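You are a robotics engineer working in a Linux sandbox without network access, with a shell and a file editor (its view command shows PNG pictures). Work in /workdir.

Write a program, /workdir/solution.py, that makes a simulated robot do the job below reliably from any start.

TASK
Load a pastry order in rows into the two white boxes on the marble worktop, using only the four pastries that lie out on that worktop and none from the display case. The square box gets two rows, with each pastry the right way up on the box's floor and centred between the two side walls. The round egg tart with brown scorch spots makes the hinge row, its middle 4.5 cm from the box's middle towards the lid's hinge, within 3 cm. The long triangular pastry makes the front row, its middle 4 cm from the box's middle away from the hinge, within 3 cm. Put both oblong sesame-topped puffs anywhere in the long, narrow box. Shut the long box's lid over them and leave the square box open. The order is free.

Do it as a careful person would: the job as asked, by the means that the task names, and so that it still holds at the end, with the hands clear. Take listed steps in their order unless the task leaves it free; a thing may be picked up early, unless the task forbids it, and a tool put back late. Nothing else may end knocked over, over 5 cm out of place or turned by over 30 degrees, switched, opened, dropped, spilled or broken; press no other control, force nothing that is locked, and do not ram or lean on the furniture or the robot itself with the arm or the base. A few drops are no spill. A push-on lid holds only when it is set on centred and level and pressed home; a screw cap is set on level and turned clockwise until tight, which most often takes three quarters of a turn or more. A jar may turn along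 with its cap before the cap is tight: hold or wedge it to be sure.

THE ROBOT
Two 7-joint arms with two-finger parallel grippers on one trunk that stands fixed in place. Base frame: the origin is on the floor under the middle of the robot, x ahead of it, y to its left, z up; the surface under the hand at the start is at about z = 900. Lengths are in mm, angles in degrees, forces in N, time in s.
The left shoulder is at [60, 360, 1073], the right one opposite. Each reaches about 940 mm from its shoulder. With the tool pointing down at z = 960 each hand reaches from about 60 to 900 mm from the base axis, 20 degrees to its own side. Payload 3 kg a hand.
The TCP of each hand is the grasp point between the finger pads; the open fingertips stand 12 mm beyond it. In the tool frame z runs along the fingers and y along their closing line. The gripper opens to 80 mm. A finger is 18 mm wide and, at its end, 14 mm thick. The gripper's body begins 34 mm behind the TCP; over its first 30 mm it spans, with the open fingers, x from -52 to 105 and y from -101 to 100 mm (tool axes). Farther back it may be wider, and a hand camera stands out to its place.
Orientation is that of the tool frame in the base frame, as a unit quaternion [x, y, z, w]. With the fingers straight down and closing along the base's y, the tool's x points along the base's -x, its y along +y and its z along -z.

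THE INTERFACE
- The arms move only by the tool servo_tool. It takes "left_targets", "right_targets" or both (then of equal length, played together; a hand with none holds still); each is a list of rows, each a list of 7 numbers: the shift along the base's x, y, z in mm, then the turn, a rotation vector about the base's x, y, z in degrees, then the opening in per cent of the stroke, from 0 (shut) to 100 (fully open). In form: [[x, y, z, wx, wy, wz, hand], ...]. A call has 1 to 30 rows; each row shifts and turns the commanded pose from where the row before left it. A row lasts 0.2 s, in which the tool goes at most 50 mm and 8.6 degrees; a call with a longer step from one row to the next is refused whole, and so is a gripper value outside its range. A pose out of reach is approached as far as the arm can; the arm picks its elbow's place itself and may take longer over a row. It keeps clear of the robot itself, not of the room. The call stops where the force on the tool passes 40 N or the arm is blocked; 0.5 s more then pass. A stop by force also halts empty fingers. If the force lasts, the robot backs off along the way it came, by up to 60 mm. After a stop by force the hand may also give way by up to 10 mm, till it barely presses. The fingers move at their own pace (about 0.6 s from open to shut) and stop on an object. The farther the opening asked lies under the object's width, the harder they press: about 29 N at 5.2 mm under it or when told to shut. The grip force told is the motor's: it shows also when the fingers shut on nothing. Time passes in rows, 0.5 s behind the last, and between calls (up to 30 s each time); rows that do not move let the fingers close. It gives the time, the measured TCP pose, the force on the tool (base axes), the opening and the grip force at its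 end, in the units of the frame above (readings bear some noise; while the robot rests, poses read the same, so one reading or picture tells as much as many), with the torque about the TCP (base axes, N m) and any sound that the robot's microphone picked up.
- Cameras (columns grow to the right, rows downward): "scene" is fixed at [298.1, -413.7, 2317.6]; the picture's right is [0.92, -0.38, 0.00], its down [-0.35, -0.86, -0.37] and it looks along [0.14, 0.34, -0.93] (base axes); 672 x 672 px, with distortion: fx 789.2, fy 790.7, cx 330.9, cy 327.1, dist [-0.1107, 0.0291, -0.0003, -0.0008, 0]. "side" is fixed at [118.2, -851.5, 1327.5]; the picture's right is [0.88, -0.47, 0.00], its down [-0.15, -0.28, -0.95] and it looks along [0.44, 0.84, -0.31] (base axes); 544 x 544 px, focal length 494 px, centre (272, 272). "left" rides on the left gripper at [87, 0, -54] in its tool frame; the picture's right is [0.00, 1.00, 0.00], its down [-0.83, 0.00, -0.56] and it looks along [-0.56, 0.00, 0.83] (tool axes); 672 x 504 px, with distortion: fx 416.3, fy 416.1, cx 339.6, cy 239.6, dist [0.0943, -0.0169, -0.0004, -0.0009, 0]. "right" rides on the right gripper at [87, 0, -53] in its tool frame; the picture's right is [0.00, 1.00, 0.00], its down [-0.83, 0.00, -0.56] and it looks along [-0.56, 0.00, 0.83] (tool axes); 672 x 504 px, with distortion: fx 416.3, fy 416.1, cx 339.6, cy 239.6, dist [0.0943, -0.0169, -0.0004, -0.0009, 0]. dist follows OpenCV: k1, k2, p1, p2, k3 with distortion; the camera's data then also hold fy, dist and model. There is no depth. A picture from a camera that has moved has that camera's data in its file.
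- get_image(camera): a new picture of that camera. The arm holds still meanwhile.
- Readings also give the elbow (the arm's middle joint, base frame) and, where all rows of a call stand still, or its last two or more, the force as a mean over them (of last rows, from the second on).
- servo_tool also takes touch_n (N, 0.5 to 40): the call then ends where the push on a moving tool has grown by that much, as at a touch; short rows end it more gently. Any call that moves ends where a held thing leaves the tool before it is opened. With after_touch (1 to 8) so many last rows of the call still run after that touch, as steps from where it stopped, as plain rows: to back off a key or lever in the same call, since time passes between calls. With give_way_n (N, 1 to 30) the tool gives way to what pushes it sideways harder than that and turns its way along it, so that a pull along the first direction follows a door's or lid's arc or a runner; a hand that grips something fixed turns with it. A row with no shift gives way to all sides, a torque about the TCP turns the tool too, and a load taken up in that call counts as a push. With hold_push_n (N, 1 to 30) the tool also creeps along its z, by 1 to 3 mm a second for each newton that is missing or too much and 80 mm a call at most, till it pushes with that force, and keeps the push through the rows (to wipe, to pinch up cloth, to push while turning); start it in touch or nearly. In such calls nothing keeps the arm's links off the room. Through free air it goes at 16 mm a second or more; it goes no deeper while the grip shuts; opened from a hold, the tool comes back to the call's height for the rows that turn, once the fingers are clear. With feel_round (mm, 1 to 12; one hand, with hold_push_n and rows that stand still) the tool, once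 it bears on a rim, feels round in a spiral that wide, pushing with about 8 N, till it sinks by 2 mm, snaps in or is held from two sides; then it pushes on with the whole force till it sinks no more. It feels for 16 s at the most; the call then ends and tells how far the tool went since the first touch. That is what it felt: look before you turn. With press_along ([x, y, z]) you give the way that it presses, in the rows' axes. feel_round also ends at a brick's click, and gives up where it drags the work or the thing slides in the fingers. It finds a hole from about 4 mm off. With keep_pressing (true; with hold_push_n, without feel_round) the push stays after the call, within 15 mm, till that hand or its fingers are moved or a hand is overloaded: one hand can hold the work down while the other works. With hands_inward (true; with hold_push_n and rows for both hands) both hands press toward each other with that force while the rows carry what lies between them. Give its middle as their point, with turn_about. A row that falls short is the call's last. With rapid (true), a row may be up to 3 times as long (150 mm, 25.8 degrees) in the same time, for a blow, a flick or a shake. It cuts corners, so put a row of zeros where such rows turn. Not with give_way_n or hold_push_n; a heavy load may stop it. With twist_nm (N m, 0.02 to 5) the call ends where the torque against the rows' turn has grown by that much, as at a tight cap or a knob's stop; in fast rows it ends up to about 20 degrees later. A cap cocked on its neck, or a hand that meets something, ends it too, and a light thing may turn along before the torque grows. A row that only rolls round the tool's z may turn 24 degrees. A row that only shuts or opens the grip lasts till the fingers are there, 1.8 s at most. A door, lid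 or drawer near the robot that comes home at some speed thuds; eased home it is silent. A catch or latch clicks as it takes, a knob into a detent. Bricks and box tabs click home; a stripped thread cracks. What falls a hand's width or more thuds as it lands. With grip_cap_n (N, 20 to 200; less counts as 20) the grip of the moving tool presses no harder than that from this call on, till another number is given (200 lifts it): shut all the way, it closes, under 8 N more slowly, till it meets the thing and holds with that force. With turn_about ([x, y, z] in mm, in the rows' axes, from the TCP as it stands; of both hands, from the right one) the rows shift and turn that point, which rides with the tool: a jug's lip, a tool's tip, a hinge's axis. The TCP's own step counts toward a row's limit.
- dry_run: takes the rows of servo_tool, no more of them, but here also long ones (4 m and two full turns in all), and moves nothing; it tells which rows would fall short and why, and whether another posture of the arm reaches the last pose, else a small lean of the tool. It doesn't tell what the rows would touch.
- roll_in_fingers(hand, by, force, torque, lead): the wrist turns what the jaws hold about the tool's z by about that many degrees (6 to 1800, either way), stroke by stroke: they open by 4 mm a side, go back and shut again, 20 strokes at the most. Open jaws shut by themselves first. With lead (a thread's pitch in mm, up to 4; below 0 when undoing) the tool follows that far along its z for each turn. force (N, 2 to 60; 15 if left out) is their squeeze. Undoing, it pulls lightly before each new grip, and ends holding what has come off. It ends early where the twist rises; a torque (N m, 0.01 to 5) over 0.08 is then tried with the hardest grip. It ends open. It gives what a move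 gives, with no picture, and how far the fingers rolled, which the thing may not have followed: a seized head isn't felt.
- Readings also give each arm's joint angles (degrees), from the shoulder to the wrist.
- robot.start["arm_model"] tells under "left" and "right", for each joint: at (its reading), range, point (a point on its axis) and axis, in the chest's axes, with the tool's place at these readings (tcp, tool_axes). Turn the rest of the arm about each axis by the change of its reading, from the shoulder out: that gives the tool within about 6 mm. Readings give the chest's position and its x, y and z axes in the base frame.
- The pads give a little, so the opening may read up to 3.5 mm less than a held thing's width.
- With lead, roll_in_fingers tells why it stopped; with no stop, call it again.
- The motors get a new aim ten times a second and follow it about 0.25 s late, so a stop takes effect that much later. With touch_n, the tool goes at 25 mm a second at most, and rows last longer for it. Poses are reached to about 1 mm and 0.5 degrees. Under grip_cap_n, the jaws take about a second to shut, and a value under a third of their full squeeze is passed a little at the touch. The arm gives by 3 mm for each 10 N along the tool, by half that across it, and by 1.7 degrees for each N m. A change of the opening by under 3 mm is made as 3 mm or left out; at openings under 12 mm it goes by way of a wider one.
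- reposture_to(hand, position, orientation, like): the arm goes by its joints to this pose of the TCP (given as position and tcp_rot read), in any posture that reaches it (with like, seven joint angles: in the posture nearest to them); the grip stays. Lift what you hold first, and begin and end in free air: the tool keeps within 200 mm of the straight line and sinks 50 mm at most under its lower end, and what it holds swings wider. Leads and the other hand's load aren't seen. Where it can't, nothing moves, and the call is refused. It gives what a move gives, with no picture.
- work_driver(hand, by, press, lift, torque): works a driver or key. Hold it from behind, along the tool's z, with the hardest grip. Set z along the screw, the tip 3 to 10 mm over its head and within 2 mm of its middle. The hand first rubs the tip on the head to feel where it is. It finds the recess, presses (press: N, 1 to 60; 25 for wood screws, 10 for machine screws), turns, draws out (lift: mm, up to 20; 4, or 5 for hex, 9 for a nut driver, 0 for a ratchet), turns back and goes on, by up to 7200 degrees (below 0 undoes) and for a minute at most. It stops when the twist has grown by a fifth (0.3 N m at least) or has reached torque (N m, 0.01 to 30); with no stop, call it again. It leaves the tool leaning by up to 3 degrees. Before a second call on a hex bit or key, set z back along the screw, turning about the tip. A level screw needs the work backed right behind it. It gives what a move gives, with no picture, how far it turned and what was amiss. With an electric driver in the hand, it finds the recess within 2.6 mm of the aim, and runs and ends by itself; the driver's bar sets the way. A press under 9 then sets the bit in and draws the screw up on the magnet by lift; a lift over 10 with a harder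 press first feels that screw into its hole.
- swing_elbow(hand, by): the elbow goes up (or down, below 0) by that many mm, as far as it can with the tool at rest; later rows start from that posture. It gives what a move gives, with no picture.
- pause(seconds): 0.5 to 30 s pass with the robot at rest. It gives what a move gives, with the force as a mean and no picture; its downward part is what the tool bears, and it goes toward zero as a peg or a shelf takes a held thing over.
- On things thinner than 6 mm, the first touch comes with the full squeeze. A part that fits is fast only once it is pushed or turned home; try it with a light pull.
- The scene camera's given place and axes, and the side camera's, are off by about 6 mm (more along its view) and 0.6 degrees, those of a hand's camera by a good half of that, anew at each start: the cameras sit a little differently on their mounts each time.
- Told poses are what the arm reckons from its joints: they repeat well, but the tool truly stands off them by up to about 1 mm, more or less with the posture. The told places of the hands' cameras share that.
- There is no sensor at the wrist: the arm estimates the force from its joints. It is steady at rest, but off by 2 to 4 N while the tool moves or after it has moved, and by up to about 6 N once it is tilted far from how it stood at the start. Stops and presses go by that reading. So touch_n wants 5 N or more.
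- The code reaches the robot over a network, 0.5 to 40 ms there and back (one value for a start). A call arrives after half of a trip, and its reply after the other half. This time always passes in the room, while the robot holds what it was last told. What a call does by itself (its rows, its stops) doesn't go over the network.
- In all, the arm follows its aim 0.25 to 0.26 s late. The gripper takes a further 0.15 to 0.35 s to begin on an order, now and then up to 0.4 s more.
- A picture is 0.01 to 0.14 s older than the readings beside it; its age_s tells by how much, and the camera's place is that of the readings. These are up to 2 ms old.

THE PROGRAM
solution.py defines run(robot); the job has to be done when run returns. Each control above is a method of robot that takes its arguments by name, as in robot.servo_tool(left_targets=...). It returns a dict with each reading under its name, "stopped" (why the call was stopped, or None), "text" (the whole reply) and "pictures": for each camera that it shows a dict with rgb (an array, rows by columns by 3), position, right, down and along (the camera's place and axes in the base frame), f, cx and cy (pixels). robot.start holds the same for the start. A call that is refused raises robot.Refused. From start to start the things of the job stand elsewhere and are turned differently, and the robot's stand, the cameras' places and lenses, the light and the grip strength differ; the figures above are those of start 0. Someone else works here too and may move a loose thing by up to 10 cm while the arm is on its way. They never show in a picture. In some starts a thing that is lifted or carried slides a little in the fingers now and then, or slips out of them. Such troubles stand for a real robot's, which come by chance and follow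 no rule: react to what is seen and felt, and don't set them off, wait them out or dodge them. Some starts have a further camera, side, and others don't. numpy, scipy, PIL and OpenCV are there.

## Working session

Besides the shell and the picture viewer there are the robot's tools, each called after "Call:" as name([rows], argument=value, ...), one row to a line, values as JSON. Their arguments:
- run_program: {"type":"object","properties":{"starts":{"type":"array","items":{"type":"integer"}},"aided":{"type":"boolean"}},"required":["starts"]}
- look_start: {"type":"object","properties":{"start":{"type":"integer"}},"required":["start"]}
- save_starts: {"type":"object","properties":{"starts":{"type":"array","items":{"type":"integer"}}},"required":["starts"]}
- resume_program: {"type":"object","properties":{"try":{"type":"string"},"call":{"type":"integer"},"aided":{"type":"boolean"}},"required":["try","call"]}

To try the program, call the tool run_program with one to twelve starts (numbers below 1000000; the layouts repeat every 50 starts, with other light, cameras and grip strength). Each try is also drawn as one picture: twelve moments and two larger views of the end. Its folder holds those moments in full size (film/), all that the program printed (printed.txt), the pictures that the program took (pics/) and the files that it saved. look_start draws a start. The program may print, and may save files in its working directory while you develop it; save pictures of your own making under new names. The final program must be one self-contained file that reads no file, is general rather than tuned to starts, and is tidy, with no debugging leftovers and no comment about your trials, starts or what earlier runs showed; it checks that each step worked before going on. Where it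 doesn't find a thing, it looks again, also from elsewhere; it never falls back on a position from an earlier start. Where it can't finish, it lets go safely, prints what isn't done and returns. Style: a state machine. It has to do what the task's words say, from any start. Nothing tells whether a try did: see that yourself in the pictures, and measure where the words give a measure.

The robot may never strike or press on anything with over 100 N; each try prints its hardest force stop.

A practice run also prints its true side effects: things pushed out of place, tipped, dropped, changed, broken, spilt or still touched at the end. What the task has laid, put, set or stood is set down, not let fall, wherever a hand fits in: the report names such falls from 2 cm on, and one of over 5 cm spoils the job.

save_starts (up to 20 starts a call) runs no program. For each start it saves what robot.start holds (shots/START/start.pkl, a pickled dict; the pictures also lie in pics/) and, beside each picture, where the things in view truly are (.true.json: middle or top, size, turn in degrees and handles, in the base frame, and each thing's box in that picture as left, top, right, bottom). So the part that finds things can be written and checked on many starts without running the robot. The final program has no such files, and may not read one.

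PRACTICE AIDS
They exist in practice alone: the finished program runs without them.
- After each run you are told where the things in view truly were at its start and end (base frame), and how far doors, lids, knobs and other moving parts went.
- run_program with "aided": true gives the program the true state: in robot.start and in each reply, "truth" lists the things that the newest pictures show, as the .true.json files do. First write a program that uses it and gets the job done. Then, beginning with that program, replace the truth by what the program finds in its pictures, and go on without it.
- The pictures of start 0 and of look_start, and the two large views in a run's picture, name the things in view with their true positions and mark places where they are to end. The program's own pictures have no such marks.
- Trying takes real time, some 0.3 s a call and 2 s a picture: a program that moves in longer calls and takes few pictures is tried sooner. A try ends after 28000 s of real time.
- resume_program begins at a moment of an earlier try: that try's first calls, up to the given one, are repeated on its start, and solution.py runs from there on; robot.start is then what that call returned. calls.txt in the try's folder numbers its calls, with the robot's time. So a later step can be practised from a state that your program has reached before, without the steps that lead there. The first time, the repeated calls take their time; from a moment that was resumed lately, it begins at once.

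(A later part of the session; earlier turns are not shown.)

```bash
cd /workdir && ls && wc -l src/*.py && cat dev/mk
```

```text
data
dev
pics
runs
shots
solution.py
src
start0
  114 src/a_base.py
  192 src/b_view.py
  158 src/c_box.py
  160 src/d_pastry.py
  273 src/e_arm.py
  458 src/f_plan.py
  470 src/g_job.py
 1825 total
#!/bin/sh
# usage: dev/mk ["python overrides"]  -> solution.py with dev wrapper ; dev/mk final -> clean
cd /workdir
if [ "$1" = final ]; then cat src/*.py > solution.py; else cat src/*.py dev/wrap.py > solution.py; printf 'QUICK=USE_TRUTH=False\nEXTRA_LOOKS=()\n%s\n' "$1" >> solution.py; fi
python dev/lint.py; cd /tmp && python -c "exec(open('/workdir/solution.py').read())" && echo built
```

```bash
cd /workdir && cat src/a_base.py src/b_view.py src/c_box.py
```

```text
"""Load a pastry order into two boxes and shut the long one.

Lengths are in mm, angles in degrees, forces in N; places are in the robot's base frame.
"""
import itertools
import math
from collections import Counter
from contextlib import suppress
from dataclasses import dataclass
from enum import Enum, auto
from functools import cache, cached_property, lru_cache

import cv2
import numpy as np
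from scipy.sparse.csgraph import dijkstra
from scipy.spatial import KDTree
from scipy.spatial.transform import Rotation

HANDS = ("left", "right")
TABLE, FLOOR = 900.0, 4.0
UP = np.array([0.0, 0.0, 1.0])


class Trouble(Exception):
    """A step did not work out."""


# ---------------------------------------------------------------- geometry

def heading(yaw):
    return np.array([math.cos(math.radians(yaw)), math.sin(math.radians(yaw)), 0.0])


def bearing(vector):
    return math.degrees(math.atan2(vector[1], vector[0]))


def wrap(angle, period=360.0):
    return (angle + period / 2) % period - period / 2


def norm(vectors):
    return np.linalg.norm(vectors, axis=-1)


def spin(axis, angles):
    """Rotation matrices about a unit axis, one for each angle."""
    x, y, z = axis
    k = np.array([[0, -z, y], [z, 0, -x], [-y, x, 0]], float)
    a = np.radians(angles)[..., None, None]
    return np.eye(3) + np.sin(a) * k + (1 - np.cos(a)) * (k @ k)


def placed(points, places):
    """Points of a thing that stands on the worktop, for each of its places (x, y, yaw)."""
    places = np.asarray(places, float)
    origin = places[..., None, :3] * [1, 1, 0] + TABLE * UP
    return points @ spin(UP, -places[..., 2]) + origin


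def level_grid(low, high, pitch, z):
    """Rows of points between two corners, at a height over the worktop."""
    xs, ys = np.meshgrid(np.arange(low[0], high[0], pitch), np.arange(low[1], high[1], pitch))
    return np.dstack([xs, ys, np.full(xs.shape, TABLE + z)])


def dotted(corners, spacing):
    """Evenly spaced points along a polyline, and its direction at each of them."""
    points, directions = [], []
    corners = np.asarray(corners, float)
    for a, b in zip(corners, corners[1:]):
        count = max(1, round(norm(b - a) / spacing))
        points += [a + (b - a) * (i + 0.5) / count for i in range(count)]
        directions += [(b - a) / norm(b - a)] * count
    return np.array(points), np.array(directions)


def best_of(score, rows):
    """The parameter row that a score rates highest."""
    return rows[np.concatenate([score(rows[i:i + 400]) for i in range(0, len(rows), 400)]).argmax()]


def climb(score, start, steps, levels):
    """Local maximum of a score that rates many parameter rows at once, by ever finer steps."""
    best, steps = np.array(start, float), np.array(steps, float)
    moves = np.array(list(itertools.product((0, -1, 1), repeat=len(best))))
    for _ in range(levels):
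        for _ in range(12):
            values = score(best + moves * steps)
            winner = int(values.argmax())
            best = best + moves[winner] * steps
            if winner == 0:
                break
        steps /= 2
    return best, float(values[winner])


def cheapest_path(costs, passable):
    """The nodes of the cheapest path from node 0 to node 1, if any. Legs are tested only as they are needed."""
    passable = cache(passable)
    for _ in range(1200):
        totals, after = dijkstra(costs, indices=1, return_predecessors=True)
        if totals[0] == np.inf:
            break
        path = [0]
        while path[-1] != 1:
            path.append(after[path[-1]])
        blocked = next((leg for leg in sorted(zip(path, path[1:]), key=min) if not passable(*leg)), None)
        if not blocked:
            return path
        costs[blocked] = costs[blocked[::-1]] = np.inf
    return []


# ---------------------------------------------------------------- pictures

# Outline of one dark finger pad as the hand's camera sees it (tool frame, jaws fully open).
PAD = np.array([(9, -49.8, 8.7), (9, -39.0, 8.3), (0, -39.5, 9.4), (-4, -39.4, 8.2),
                (-9, -40.7, 5.3), (-6, -39.5, -1.8), (-9, -40.8, -6.5), (-9, -49.3, -6.7),
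                (9, -49.0, -7.0), (9, -50.1, -6.7), (9, -49.8, 8.7)])


def sample(image, pixels):
    """Bilinear readings of an image; zero outside it."""
    flat = pixels.reshape(-1, 2)
    grid = np.zeros(((len(flat) // 512 + 1) * 512, 2), np.float32)
    grid[:len(flat)] = flat
    values = cv2.remap(image, grid.reshape(-1, 512, 2), None, cv2.INTER_LINEAR)
    return values.reshape(len(grid), -1)[:len(flat)].reshape(pixels.shape[:-1] + image.shape[2:])


def soften(image, blur):
    return cv2.GaussianBlur(image, (0, 0), blur)


def disc(radius):
    return cv2.getStructuringElement(cv2.MORPH_ELLIPSE, (2 * radius + 1,) * 2)


def outlines(mask):
    return cv2.findContours(mask, cv2.RETR_EXTERNAL, cv2.CHAIN_APPROX_NONE)[0]


class View:
    """A picture from a hand's camera, with the pose and opening that the hand had.

    The mount tells how the camera sits off its told place: a shift, then a small turn about the TCP.
    """

    def __init__(self, picture, tcp, axes, gap, mount):
        self.rgb = picture["rgb"]
        self.tcp, self.axes, self.gap, self.mount = tcp, axes, gap, mount
        self.told_eye = np.array(picture["position"], float)
        self.told_frame = np.array([picture["right"], picture["down"], picture["along"]], float)
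        self.focal = np.array([picture["f"], picture.get("fy", picture["f"])], float)
        self.centre = np.array([picture["cx"], picture["cy"]], float)
        self.dist = np.array(picture.get("dist", [0] * 5), float)
        self.slopes = {}

    @property
    def eye(self):
        shift, turn = self.mount @ self.axes.T
        return self.told_eye + shift + np.cross(turn, self.told_eye - self.tcp)

    @property
    def frame(self):
        return self.told_frame + np.cross(self.axes @ self.mount[1], self.told_frame)

    def pixel(self, points):
        x, y, depth = np.moveaxis((points - self.eye) @ self.frame.T, -1, 0)
        depth = np.maximum(depth, 1e-3)
        x, y = x / depth, y / depth
        k1, k2, p1, p2, k3 = self.dist
        r = np.minimum(x * x + y * y, 2.0)
        gain = 1 + r * (k1 + r * (k2 + r * k3)) + np.clip(2 * (p1 * y + p2 * x), -0.1, 0.1)
        return np.stack([x * gain + p2 * r, y * gain + p1 * r], -1) * self.focal + self.centre

    def rays(self, pixels):
        flat = (np.asarray(pixels, float).reshape(-1, 1, 2) - self.centre) / self.focal
        return cv2.undistortPoints(flat, np.eye(3), self.dist)[:, 0] @ self.frame[:2] + self.frame[2]

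    def ground(self, pixels, z):
        """Where the pixels' rays meet the level z."""
        rays = self.rays(pixels)
        return self.eye + rays * ((z - self.eye[2]) / np.minimum(rays[:, 2], -1e-3))[:, None]

    @cached_property
    def free(self):
        """Mask of the pixels that show the room: neither a finger nor the picture's border."""
        free = np.zeros(self.rgb.shape[:2], np.uint8)
        free[3:-3, 3:-3] = 1
        for side, slab in itertools.product((-1, 1), (((-1, 16, 11), (-1, 16, -9)), ((3, 16, -6), (16, 28, -26)))):
            corners = [(x, side * (self.gap / 2 + y), z) for *ys, z in slab for y in ys for x in (-11, 11)]
            outline = self.pixel(np.array(corners) @ self.axes.T + self.tcp)
            cv2.fillConvexPoly(free, cv2.convexHull(outline.astype(np.int32)), 0)
        return free

    @property
    @lru_cache(1)
    def shade(self):
        return np.log(self.rgb.astype(np.float32).mean(2) + 12)

    @property
    @lru_cache(1)
    def tint(self):
        """Log red, green and blue, each relative to the grey of the worktop."""
        log = np.log(soften(self.rgb.astype(np.float32), 0.8) + 12)
        grey = (np.ptp(log, axis=2) < 0.45) & (self.free > 0)
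        return np.moveaxis(log - (np.median(log[grey], axis=0) if grey.any() else np.median(log)), -1, 0)

    @cached_property
    def red(self):
        red, green, blue = self.tint
        return ((red - green > 0.45) & (green - blue < 0.22 * (red - blue))).astype(np.uint8)

    @cached_property
    def dark(self):
        """Mask of the larger dark or brown things."""
        red, green, blue = self.tint
        mask = (((green < -1.0) | (red - blue > 0.45)) & (self.baked == 0)).astype(np.uint8)
        return cv2.morphologyEx(cv2.morphologyEx(mask, cv2.MORPH_OPEN, disc(3)), cv2.MORPH_CLOSE, disc(20))

    @cached_property
    def pale(self):
        """Mask of where white card may be: well away from all that is dark or red."""
        return 1 - cv2.dilate(self.dark | self.red, disc(4))

    @cached_property
    def baked(self):
        """Mask of pastry: golden patches, grown into their paler and browner rims but not into warm shadows."""
        red, green, blue = self.tint
        warmth, rim = red - blue, int(np.clip(7000 / max(self.eye[2] - TABLE, 1), 12, 70))
        plain = np.float32(warmth < 0.75)
        glow = cv2.blur(warmth * plain, (2 * rim,) * 2) / (cv2.blur(plain, (2 * rim,) * 2) + 0.02)
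        warm = (warmth > 0.35 + np.clip(np.minimum(2 * glow - 0.1, 0.1 - 0.8 * red), 0, 0.45)) & (self.red == 0) & self.free
        mask = (green - blue > 0.7) & (green > -1.0) & warm
        mask = cv2.morphologyEx(cv2.morphologyEx(mask, cv2.MORPH_CLOSE, disc(3)), cv2.MORPH_OPEN, disc(3))
        for _ in range(rim):
            mask |= cv2.dilate(mask, disc(1)) & warm
        mask = cv2.morphologyEx(mask, cv2.MORPH_CLOSE, disc(2))
        return cv2.drawContours(mask, outlines(mask), -1, 1, -1)

    def shows(self, mask, points):
        return sample(mask, np.round(self.pixel(points))) > 0

    def detail(self, blur):
        """The pastry's outline and the pattern on it at this scale, less its shading."""
        red, _, blue = self.tint
        mask = cv2.morphologyEx(soften(np.clip((red - blue - 0.25) / 0.35, 0, 1), 1.5), cv2.MORPH_CLOSE, np.ones((25, 25)))
        fine, broad = (soften(self.shade * mask, b) / (soften(mask, b) + 1e-4) for b in (blur, 3 * blur))
        return np.tanh((fine - broad) / 0.08) * mask + 1.7 * blur * (soften(mask, blur) - soften(mask, 3 * blur))

    def slope(self, blur):
        """Gradient of the log brightness, scaled so that a step reads as its height."""
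        if blur not in self.slopes:
            soft = soften(self.shade, blur)
            self.slopes = {blur: np.dstack(np.gradient(soft)[::-1]) * np.float32(2.5 * math.hypot(blur, 1))}
        return self.slopes[blur]

    def edge(self, points, directions, blur):
        """The points' pixels, and the step in brightness across and along their lines."""
        pixels = self.pixel(points)
        way = self.pixel(points + directions * 0.2) - pixels
        way /= norm(way)[..., None] + 1e-9
        slope = sample(self.slope(blur), pixels)
        return pixels, slope[..., 0] * way[..., 1] - slope[..., 1] * way[..., 0], (slope * way).sum(-1)


def camera_shift(views):
    """How far the camera sits off its told place, from where the finger pads appear."""
    def score(shifts, blur):
        total = 0
        for view in views:
            points, ways = dotted(PAD + [0, 40 - view.gap / 2, 0], blur)
            points = np.vstack([points, points * [1, -1, 1]]) - shifts[:, None]
            ways = np.vstack([ways, ways * [-1, 1, -1]])
            _, across, _ = view.edge(points @ view.axes.T + view.tcp, ways @ view.axes.T, blur)
            total = total + np.tanh(across / 1.2).mean(1) / len(views)
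        return total

    grid = np.array(list(itertools.product(np.arange(-14, 14.1, 2), repeat=3)))
    start, _ = climb(lambda s: score(s, 4.0), best_of(lambda s: score(s, 4.0), grid), [1] * 3, 2)
    return climb(lambda s: score(s, 1.0), start, [0.5] * 3, 4)[0]


def camera_turn(views):
    """The camera's turn on its mount, in radians, with which the views agree on the marble's veins."""
    spots = np.array([view.ground(view.centre, TABLE)[0] for view in views])
    grid = level_grid(spots.min(0) - 350, spots.max(0) + 350, 5, 0).reshape(-1, 3)
    masks = [view.shows(cv2.erode(view.free, disc(12)), grid) & (norm(grid - view.eye) < 900) for view in views]

    def score(turn, images):
        total, energy = np.zeros(len(grid)), 1e-6
        for view, seen, image in zip(views, masks, images):
            veins = sample(image, view.pixel(grid[seen] - np.cross(view.axes @ turn, grid[seen] - view.tcp)))
            total[seen] += veins
            energy += veins @ veins
        return total @ total / energy

    turn = np.zeros(3)
    for blur in (4.0, 1.5):
        images = [np.tanh((soften(view.shade, blur) - soften(view.shade, 3 * blur)) / 0.02) for view in views]
        turn, _ = climb(lambda turns: np.array([score(t, images) for t in turns]), turn, [blur / 1150] * 3, 2)
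    return turn


# ---------------------------------------------------------------- boxes

class Box:
    """A card box with a hinged lid. In its own frame x runs along the hinge and y towards it."""

    def __init__(self, name, length, depth, height, lid):
        self.name, self.lid = name, lid
        self.half_length, self.half_depth, self.height = length / 2, depth / 2, height
        self.hinge = np.array([0, depth / 2, height + 1.0])
        self.place = None

    def at(self, x, y, z=0.0):
        return placed(np.array([[x, y, z]], float), self.place)[0]

    def forward(self, distance):
        """The place that lies so far from the box's own towards its front."""
        return np.r_[self.at(0, -distance)[:2], self.place[2]]

    def local(self, points, place=None):
        x, y, yaw = self.place if place is None else place
        return (points - np.array([x, y, TABLE])) @ spin(UP, yaw)

    def panels(self, lid):
        """The four walls, the lid and its tuck flap, each as a corner and two sides."""
        x, y = np.array([self.half_length, 0, 0]), np.array([0, self.half_depth, 0])
        feet = [-x - y, x - y, x + y, y - x, -x - y]
        walls = [(a, b - a, UP * self.height) for a, b in zip(feet, feet[1:])]
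        out, inward = np.array([[0, -1, 0], [0, 0, -1]]) @ spin((1, 0, 0), lid)
        wide, narrow, depth = x + [4, 0, 0], x - [5, 0, 0], 2 * self.half_depth
        return walls + [(self.hinge - wide, 2 * wide, out * (depth + 4.5)),
                        (self.hinge - narrow + out * (depth - 3), 2 * narrow, inward * 20)]

    def skin(self, panels):
        """Points all over the panels, closer together along their edges."""
        points = []
        for corner, a, b in panels:
            points += [dotted([corner, corner + b, corner + a + b, corner + a], 6)[0], corner + b, corner + a + b]
            points += list(dotted([corner, corner + a], 12)[0][:, None] + dotted([0 * b, b], 12)[0])
        return placed(np.vstack(points), self.place)

    def covers(self, points, margin):
        """Which of the points lie over the box's floor, widened by a margin."""
        return (abs(self.local(points)[..., :2]) < np.add([self.half_length, self.half_depth], margin)).all(-1)

    def hides(self, points, eye, place=None, lid=None):
        """Which of the points the box hides from the eye."""
        points, eye = self.local(points, place), self.local(eye, place)
        rays, hidden = eye - points, np.zeros(len(points), bool)
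        for corner, a, b in self.panels(self.lid if lid is None else lid):
            normal = np.cross(a, b)
            t = (corner - points) @ normal / (rays @ normal + 1e-9)
            hit = points + rays * t[:, None] - corner
            inside = (abs(hit @ a / (a @ a) - 0.5) < 0.5) & (abs(hit @ b / (b @ b) - 0.5) < 0.5)
            hidden |= inside & (t * norm(rays) > 3) & (t < 1)
        return hidden

    def wire(self, lid, spacing):
        """Points on the box's edges, their directions, and how surely each shows in a picture."""
        lines = []
        for i, (o, a, b) in enumerate(self.panels(lid)):
            lines += [([o, o + b, o + a + b, o + a], 1.0)] if i > 3 else [([o + b, o + a + b], 1.0), ([o + a, o, o + b], 0.3)]
        parts = [(*dotted(line, spacing), weight) for line, weight in lines]
        return (np.vstack([p for p, _, _ in parts]), np.vstack([d for _, d, _ in parts]),
                np.concatenate([[w] * len(p) for p, _, w in parts]))

    def rater(self, views, place, lid, blur, others):
        """A function that tells, from 0 to 1, how well places near this one match the views."""
        points, ways, weights = self.wire(lid, 5 + 2 * blur)
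        world = placed(points, place)
        masks, count = [], 0.04 * len(views) * weights.sum()
        for view in views:
            seen = view.shows(view.free, world) & ~view.shows(view.baked, world)
            for hidden in [self.hides(world, view.eye, place, lid)] + [o.hides(world, view.eye) for o in others]:
                seen &= ~hidden
            count += weights[seen].sum()
            masks.append(seen & view.shows(view.pale, world))

        def rate(places):
            total = np.zeros(len(places))
            for view, seen in zip(views, masks):
                if seen.any():
                    _, across, along = view.edge(placed(points[seen], places), ways[seen] @ spin(UP, -places[:, 2]), blur)
                    total += edge_worth(across, along) @ weights[seen]
            return total / count
        return rate

    def fit(self, views, near, others=(), blurs=(4.0, 2.0, 0.8), pull=0.0):
        """The best matching place near a given one, which may pull on it, and its rating."""
        place = near
        for blur in blurs:
            rate = self.rater(views, place, self.lid, blur, others)
            place, rating = climb(lambda places: rate(places) - pull * norm((places - near) * [1, 1, 2]) ** 2,
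                                  place, np.array([0.8, 0.8, 0.4]) * blur, 3)
        return place, rating

    def raised_lid(self, views, others):
        """The angle at which the edges of the open lid match the views best."""
        return max(range(60, 118, 2), key=lambda lid: self.rater(views, self.place, lid, 2.0, others)(self.place[None])[0])

    def lowered_lid(self, views):
        """The angle at which the views agree on the lid's print, or None if they do not show it."""
        prints = []
        for view in views:
            red, _, blue = view.tint
            prints.append((soften(red - blue, 6) - soften(red - blue, 18)) * view.free)
        shares = np.array(list(itertools.product(np.linspace(0.03, 0.97, 50), repeat=2)))
        matches = []
        for angle in range(-6, 70):
            corner, *sides = self.panels(angle)[4]
            points = placed(corner + shares @ sides, self.place)
            seen = [sample(image, view.pixel(points)) for image, view in zip(prints, views)]
            matches.append((np.mean([a @ b / (norm(a) * norm(b) + 1) for a, b in itertools.combinations(seen, 2)]), angle))
        match, angle = max(matches)
        return max(angle, 0) if match > 0.4 else None

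    def search(self, views, low, high, others=(), pitch=3.0):
        """The best matching place between two corners of the worktop, and its rating."""
        rim = level_grid(low, high, pitch, self.height)
        slopes = [np.array(view.edge(rim, heading(0), 1.5)[1:], np.float32) for view in views]
        crosses = [np.array(view.edge(rim, heading(90), 1.5)[1:], np.float32) for view in views]
        seen = [view.shows(view.free & view.pale, rim) for view in views]
        count = np.sum([view.shows(view.free, rim) for view in views], axis=0, dtype=np.float32) + 0.7

        def lines(yaw, half_length, half_apart):
            cos, sin, _ = heading(yaw).astype(np.float32)
            worth = sum(edge_worth(*(a * cos + b * sin)) * s for a, b, s in zip(slopes, crosses, seen)) / count
            size = math.ceil(math.hypot(half_length, half_apart) / pitch) + 2
            u, v = np.moveaxis((np.dstack(np.meshgrid(*[np.arange(-size, size + 1)] * 2)) * pitch) @ [[cos, -sin], [sin, cos]], -1, 0)
            kernel = np.float32((abs(u) < half_length) * np.exp(-((abs(v) - half_apart) / 3.5) ** 2))
            return [cv2.filter2D(worth, -1, kernel * half / kernel.sum()) for half in (v > 0, v < 0)]

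        peaks, vacant = [], ~np.any([other.covers(rim, self.half_depth - 15) for other in others], axis=0)
        for yaw in range(0, 180, 4):
            sides = lines(yaw, self.half_length, self.half_depth) + lines(yaw + 90, self.half_depth, self.half_length)
            match = np.sqrt(np.maximum(sides, 0)).sum(0) * vacant
            rows, columns = np.nonzero((match == cv2.dilate(match, np.ones((9, 9)))) & (match > 0.6 * match.max()))
            peaks += [(match[r, c], *rim[r, c, :2], yaw) for r, c in zip(rows, columns)]
        starts = []
        for _, *place in sorted(peaks, reverse=True)[:300]:
            if len(starts) < 12 and all(math.dist(place[:2], s[:2]) > 12 or abs(wrap(place[2] - s[2], 180)) > 9 for s in starts):
                starts.append(place)
        fits = [(np.add(start, [0, 0, turn]), 0.0) for start in starts for turn in (0, 180)]
        for blur in (2.0, 0.8):
            fits = [self.fit(views, place, others, (blur,)) for place, _ in fits]
        return max(fits, key=lambda fit: fit[1], default=(None, 0.0))


def floor_at(place, boxes):
    """The level on which a thing at this place lies."""
    return TABLE + FLOOR * any(box.covers(np.r_[place[:2], TABLE], 0) for box in boxes)


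def edge_worth(across, along):
    """From 0 to 1: how much a change in brightness looks like an edge along the expected line."""
    step = np.maximum(abs(across) - 1.5 * abs(along) - 0.01, 0)
    return step / (step + 0.08)
```

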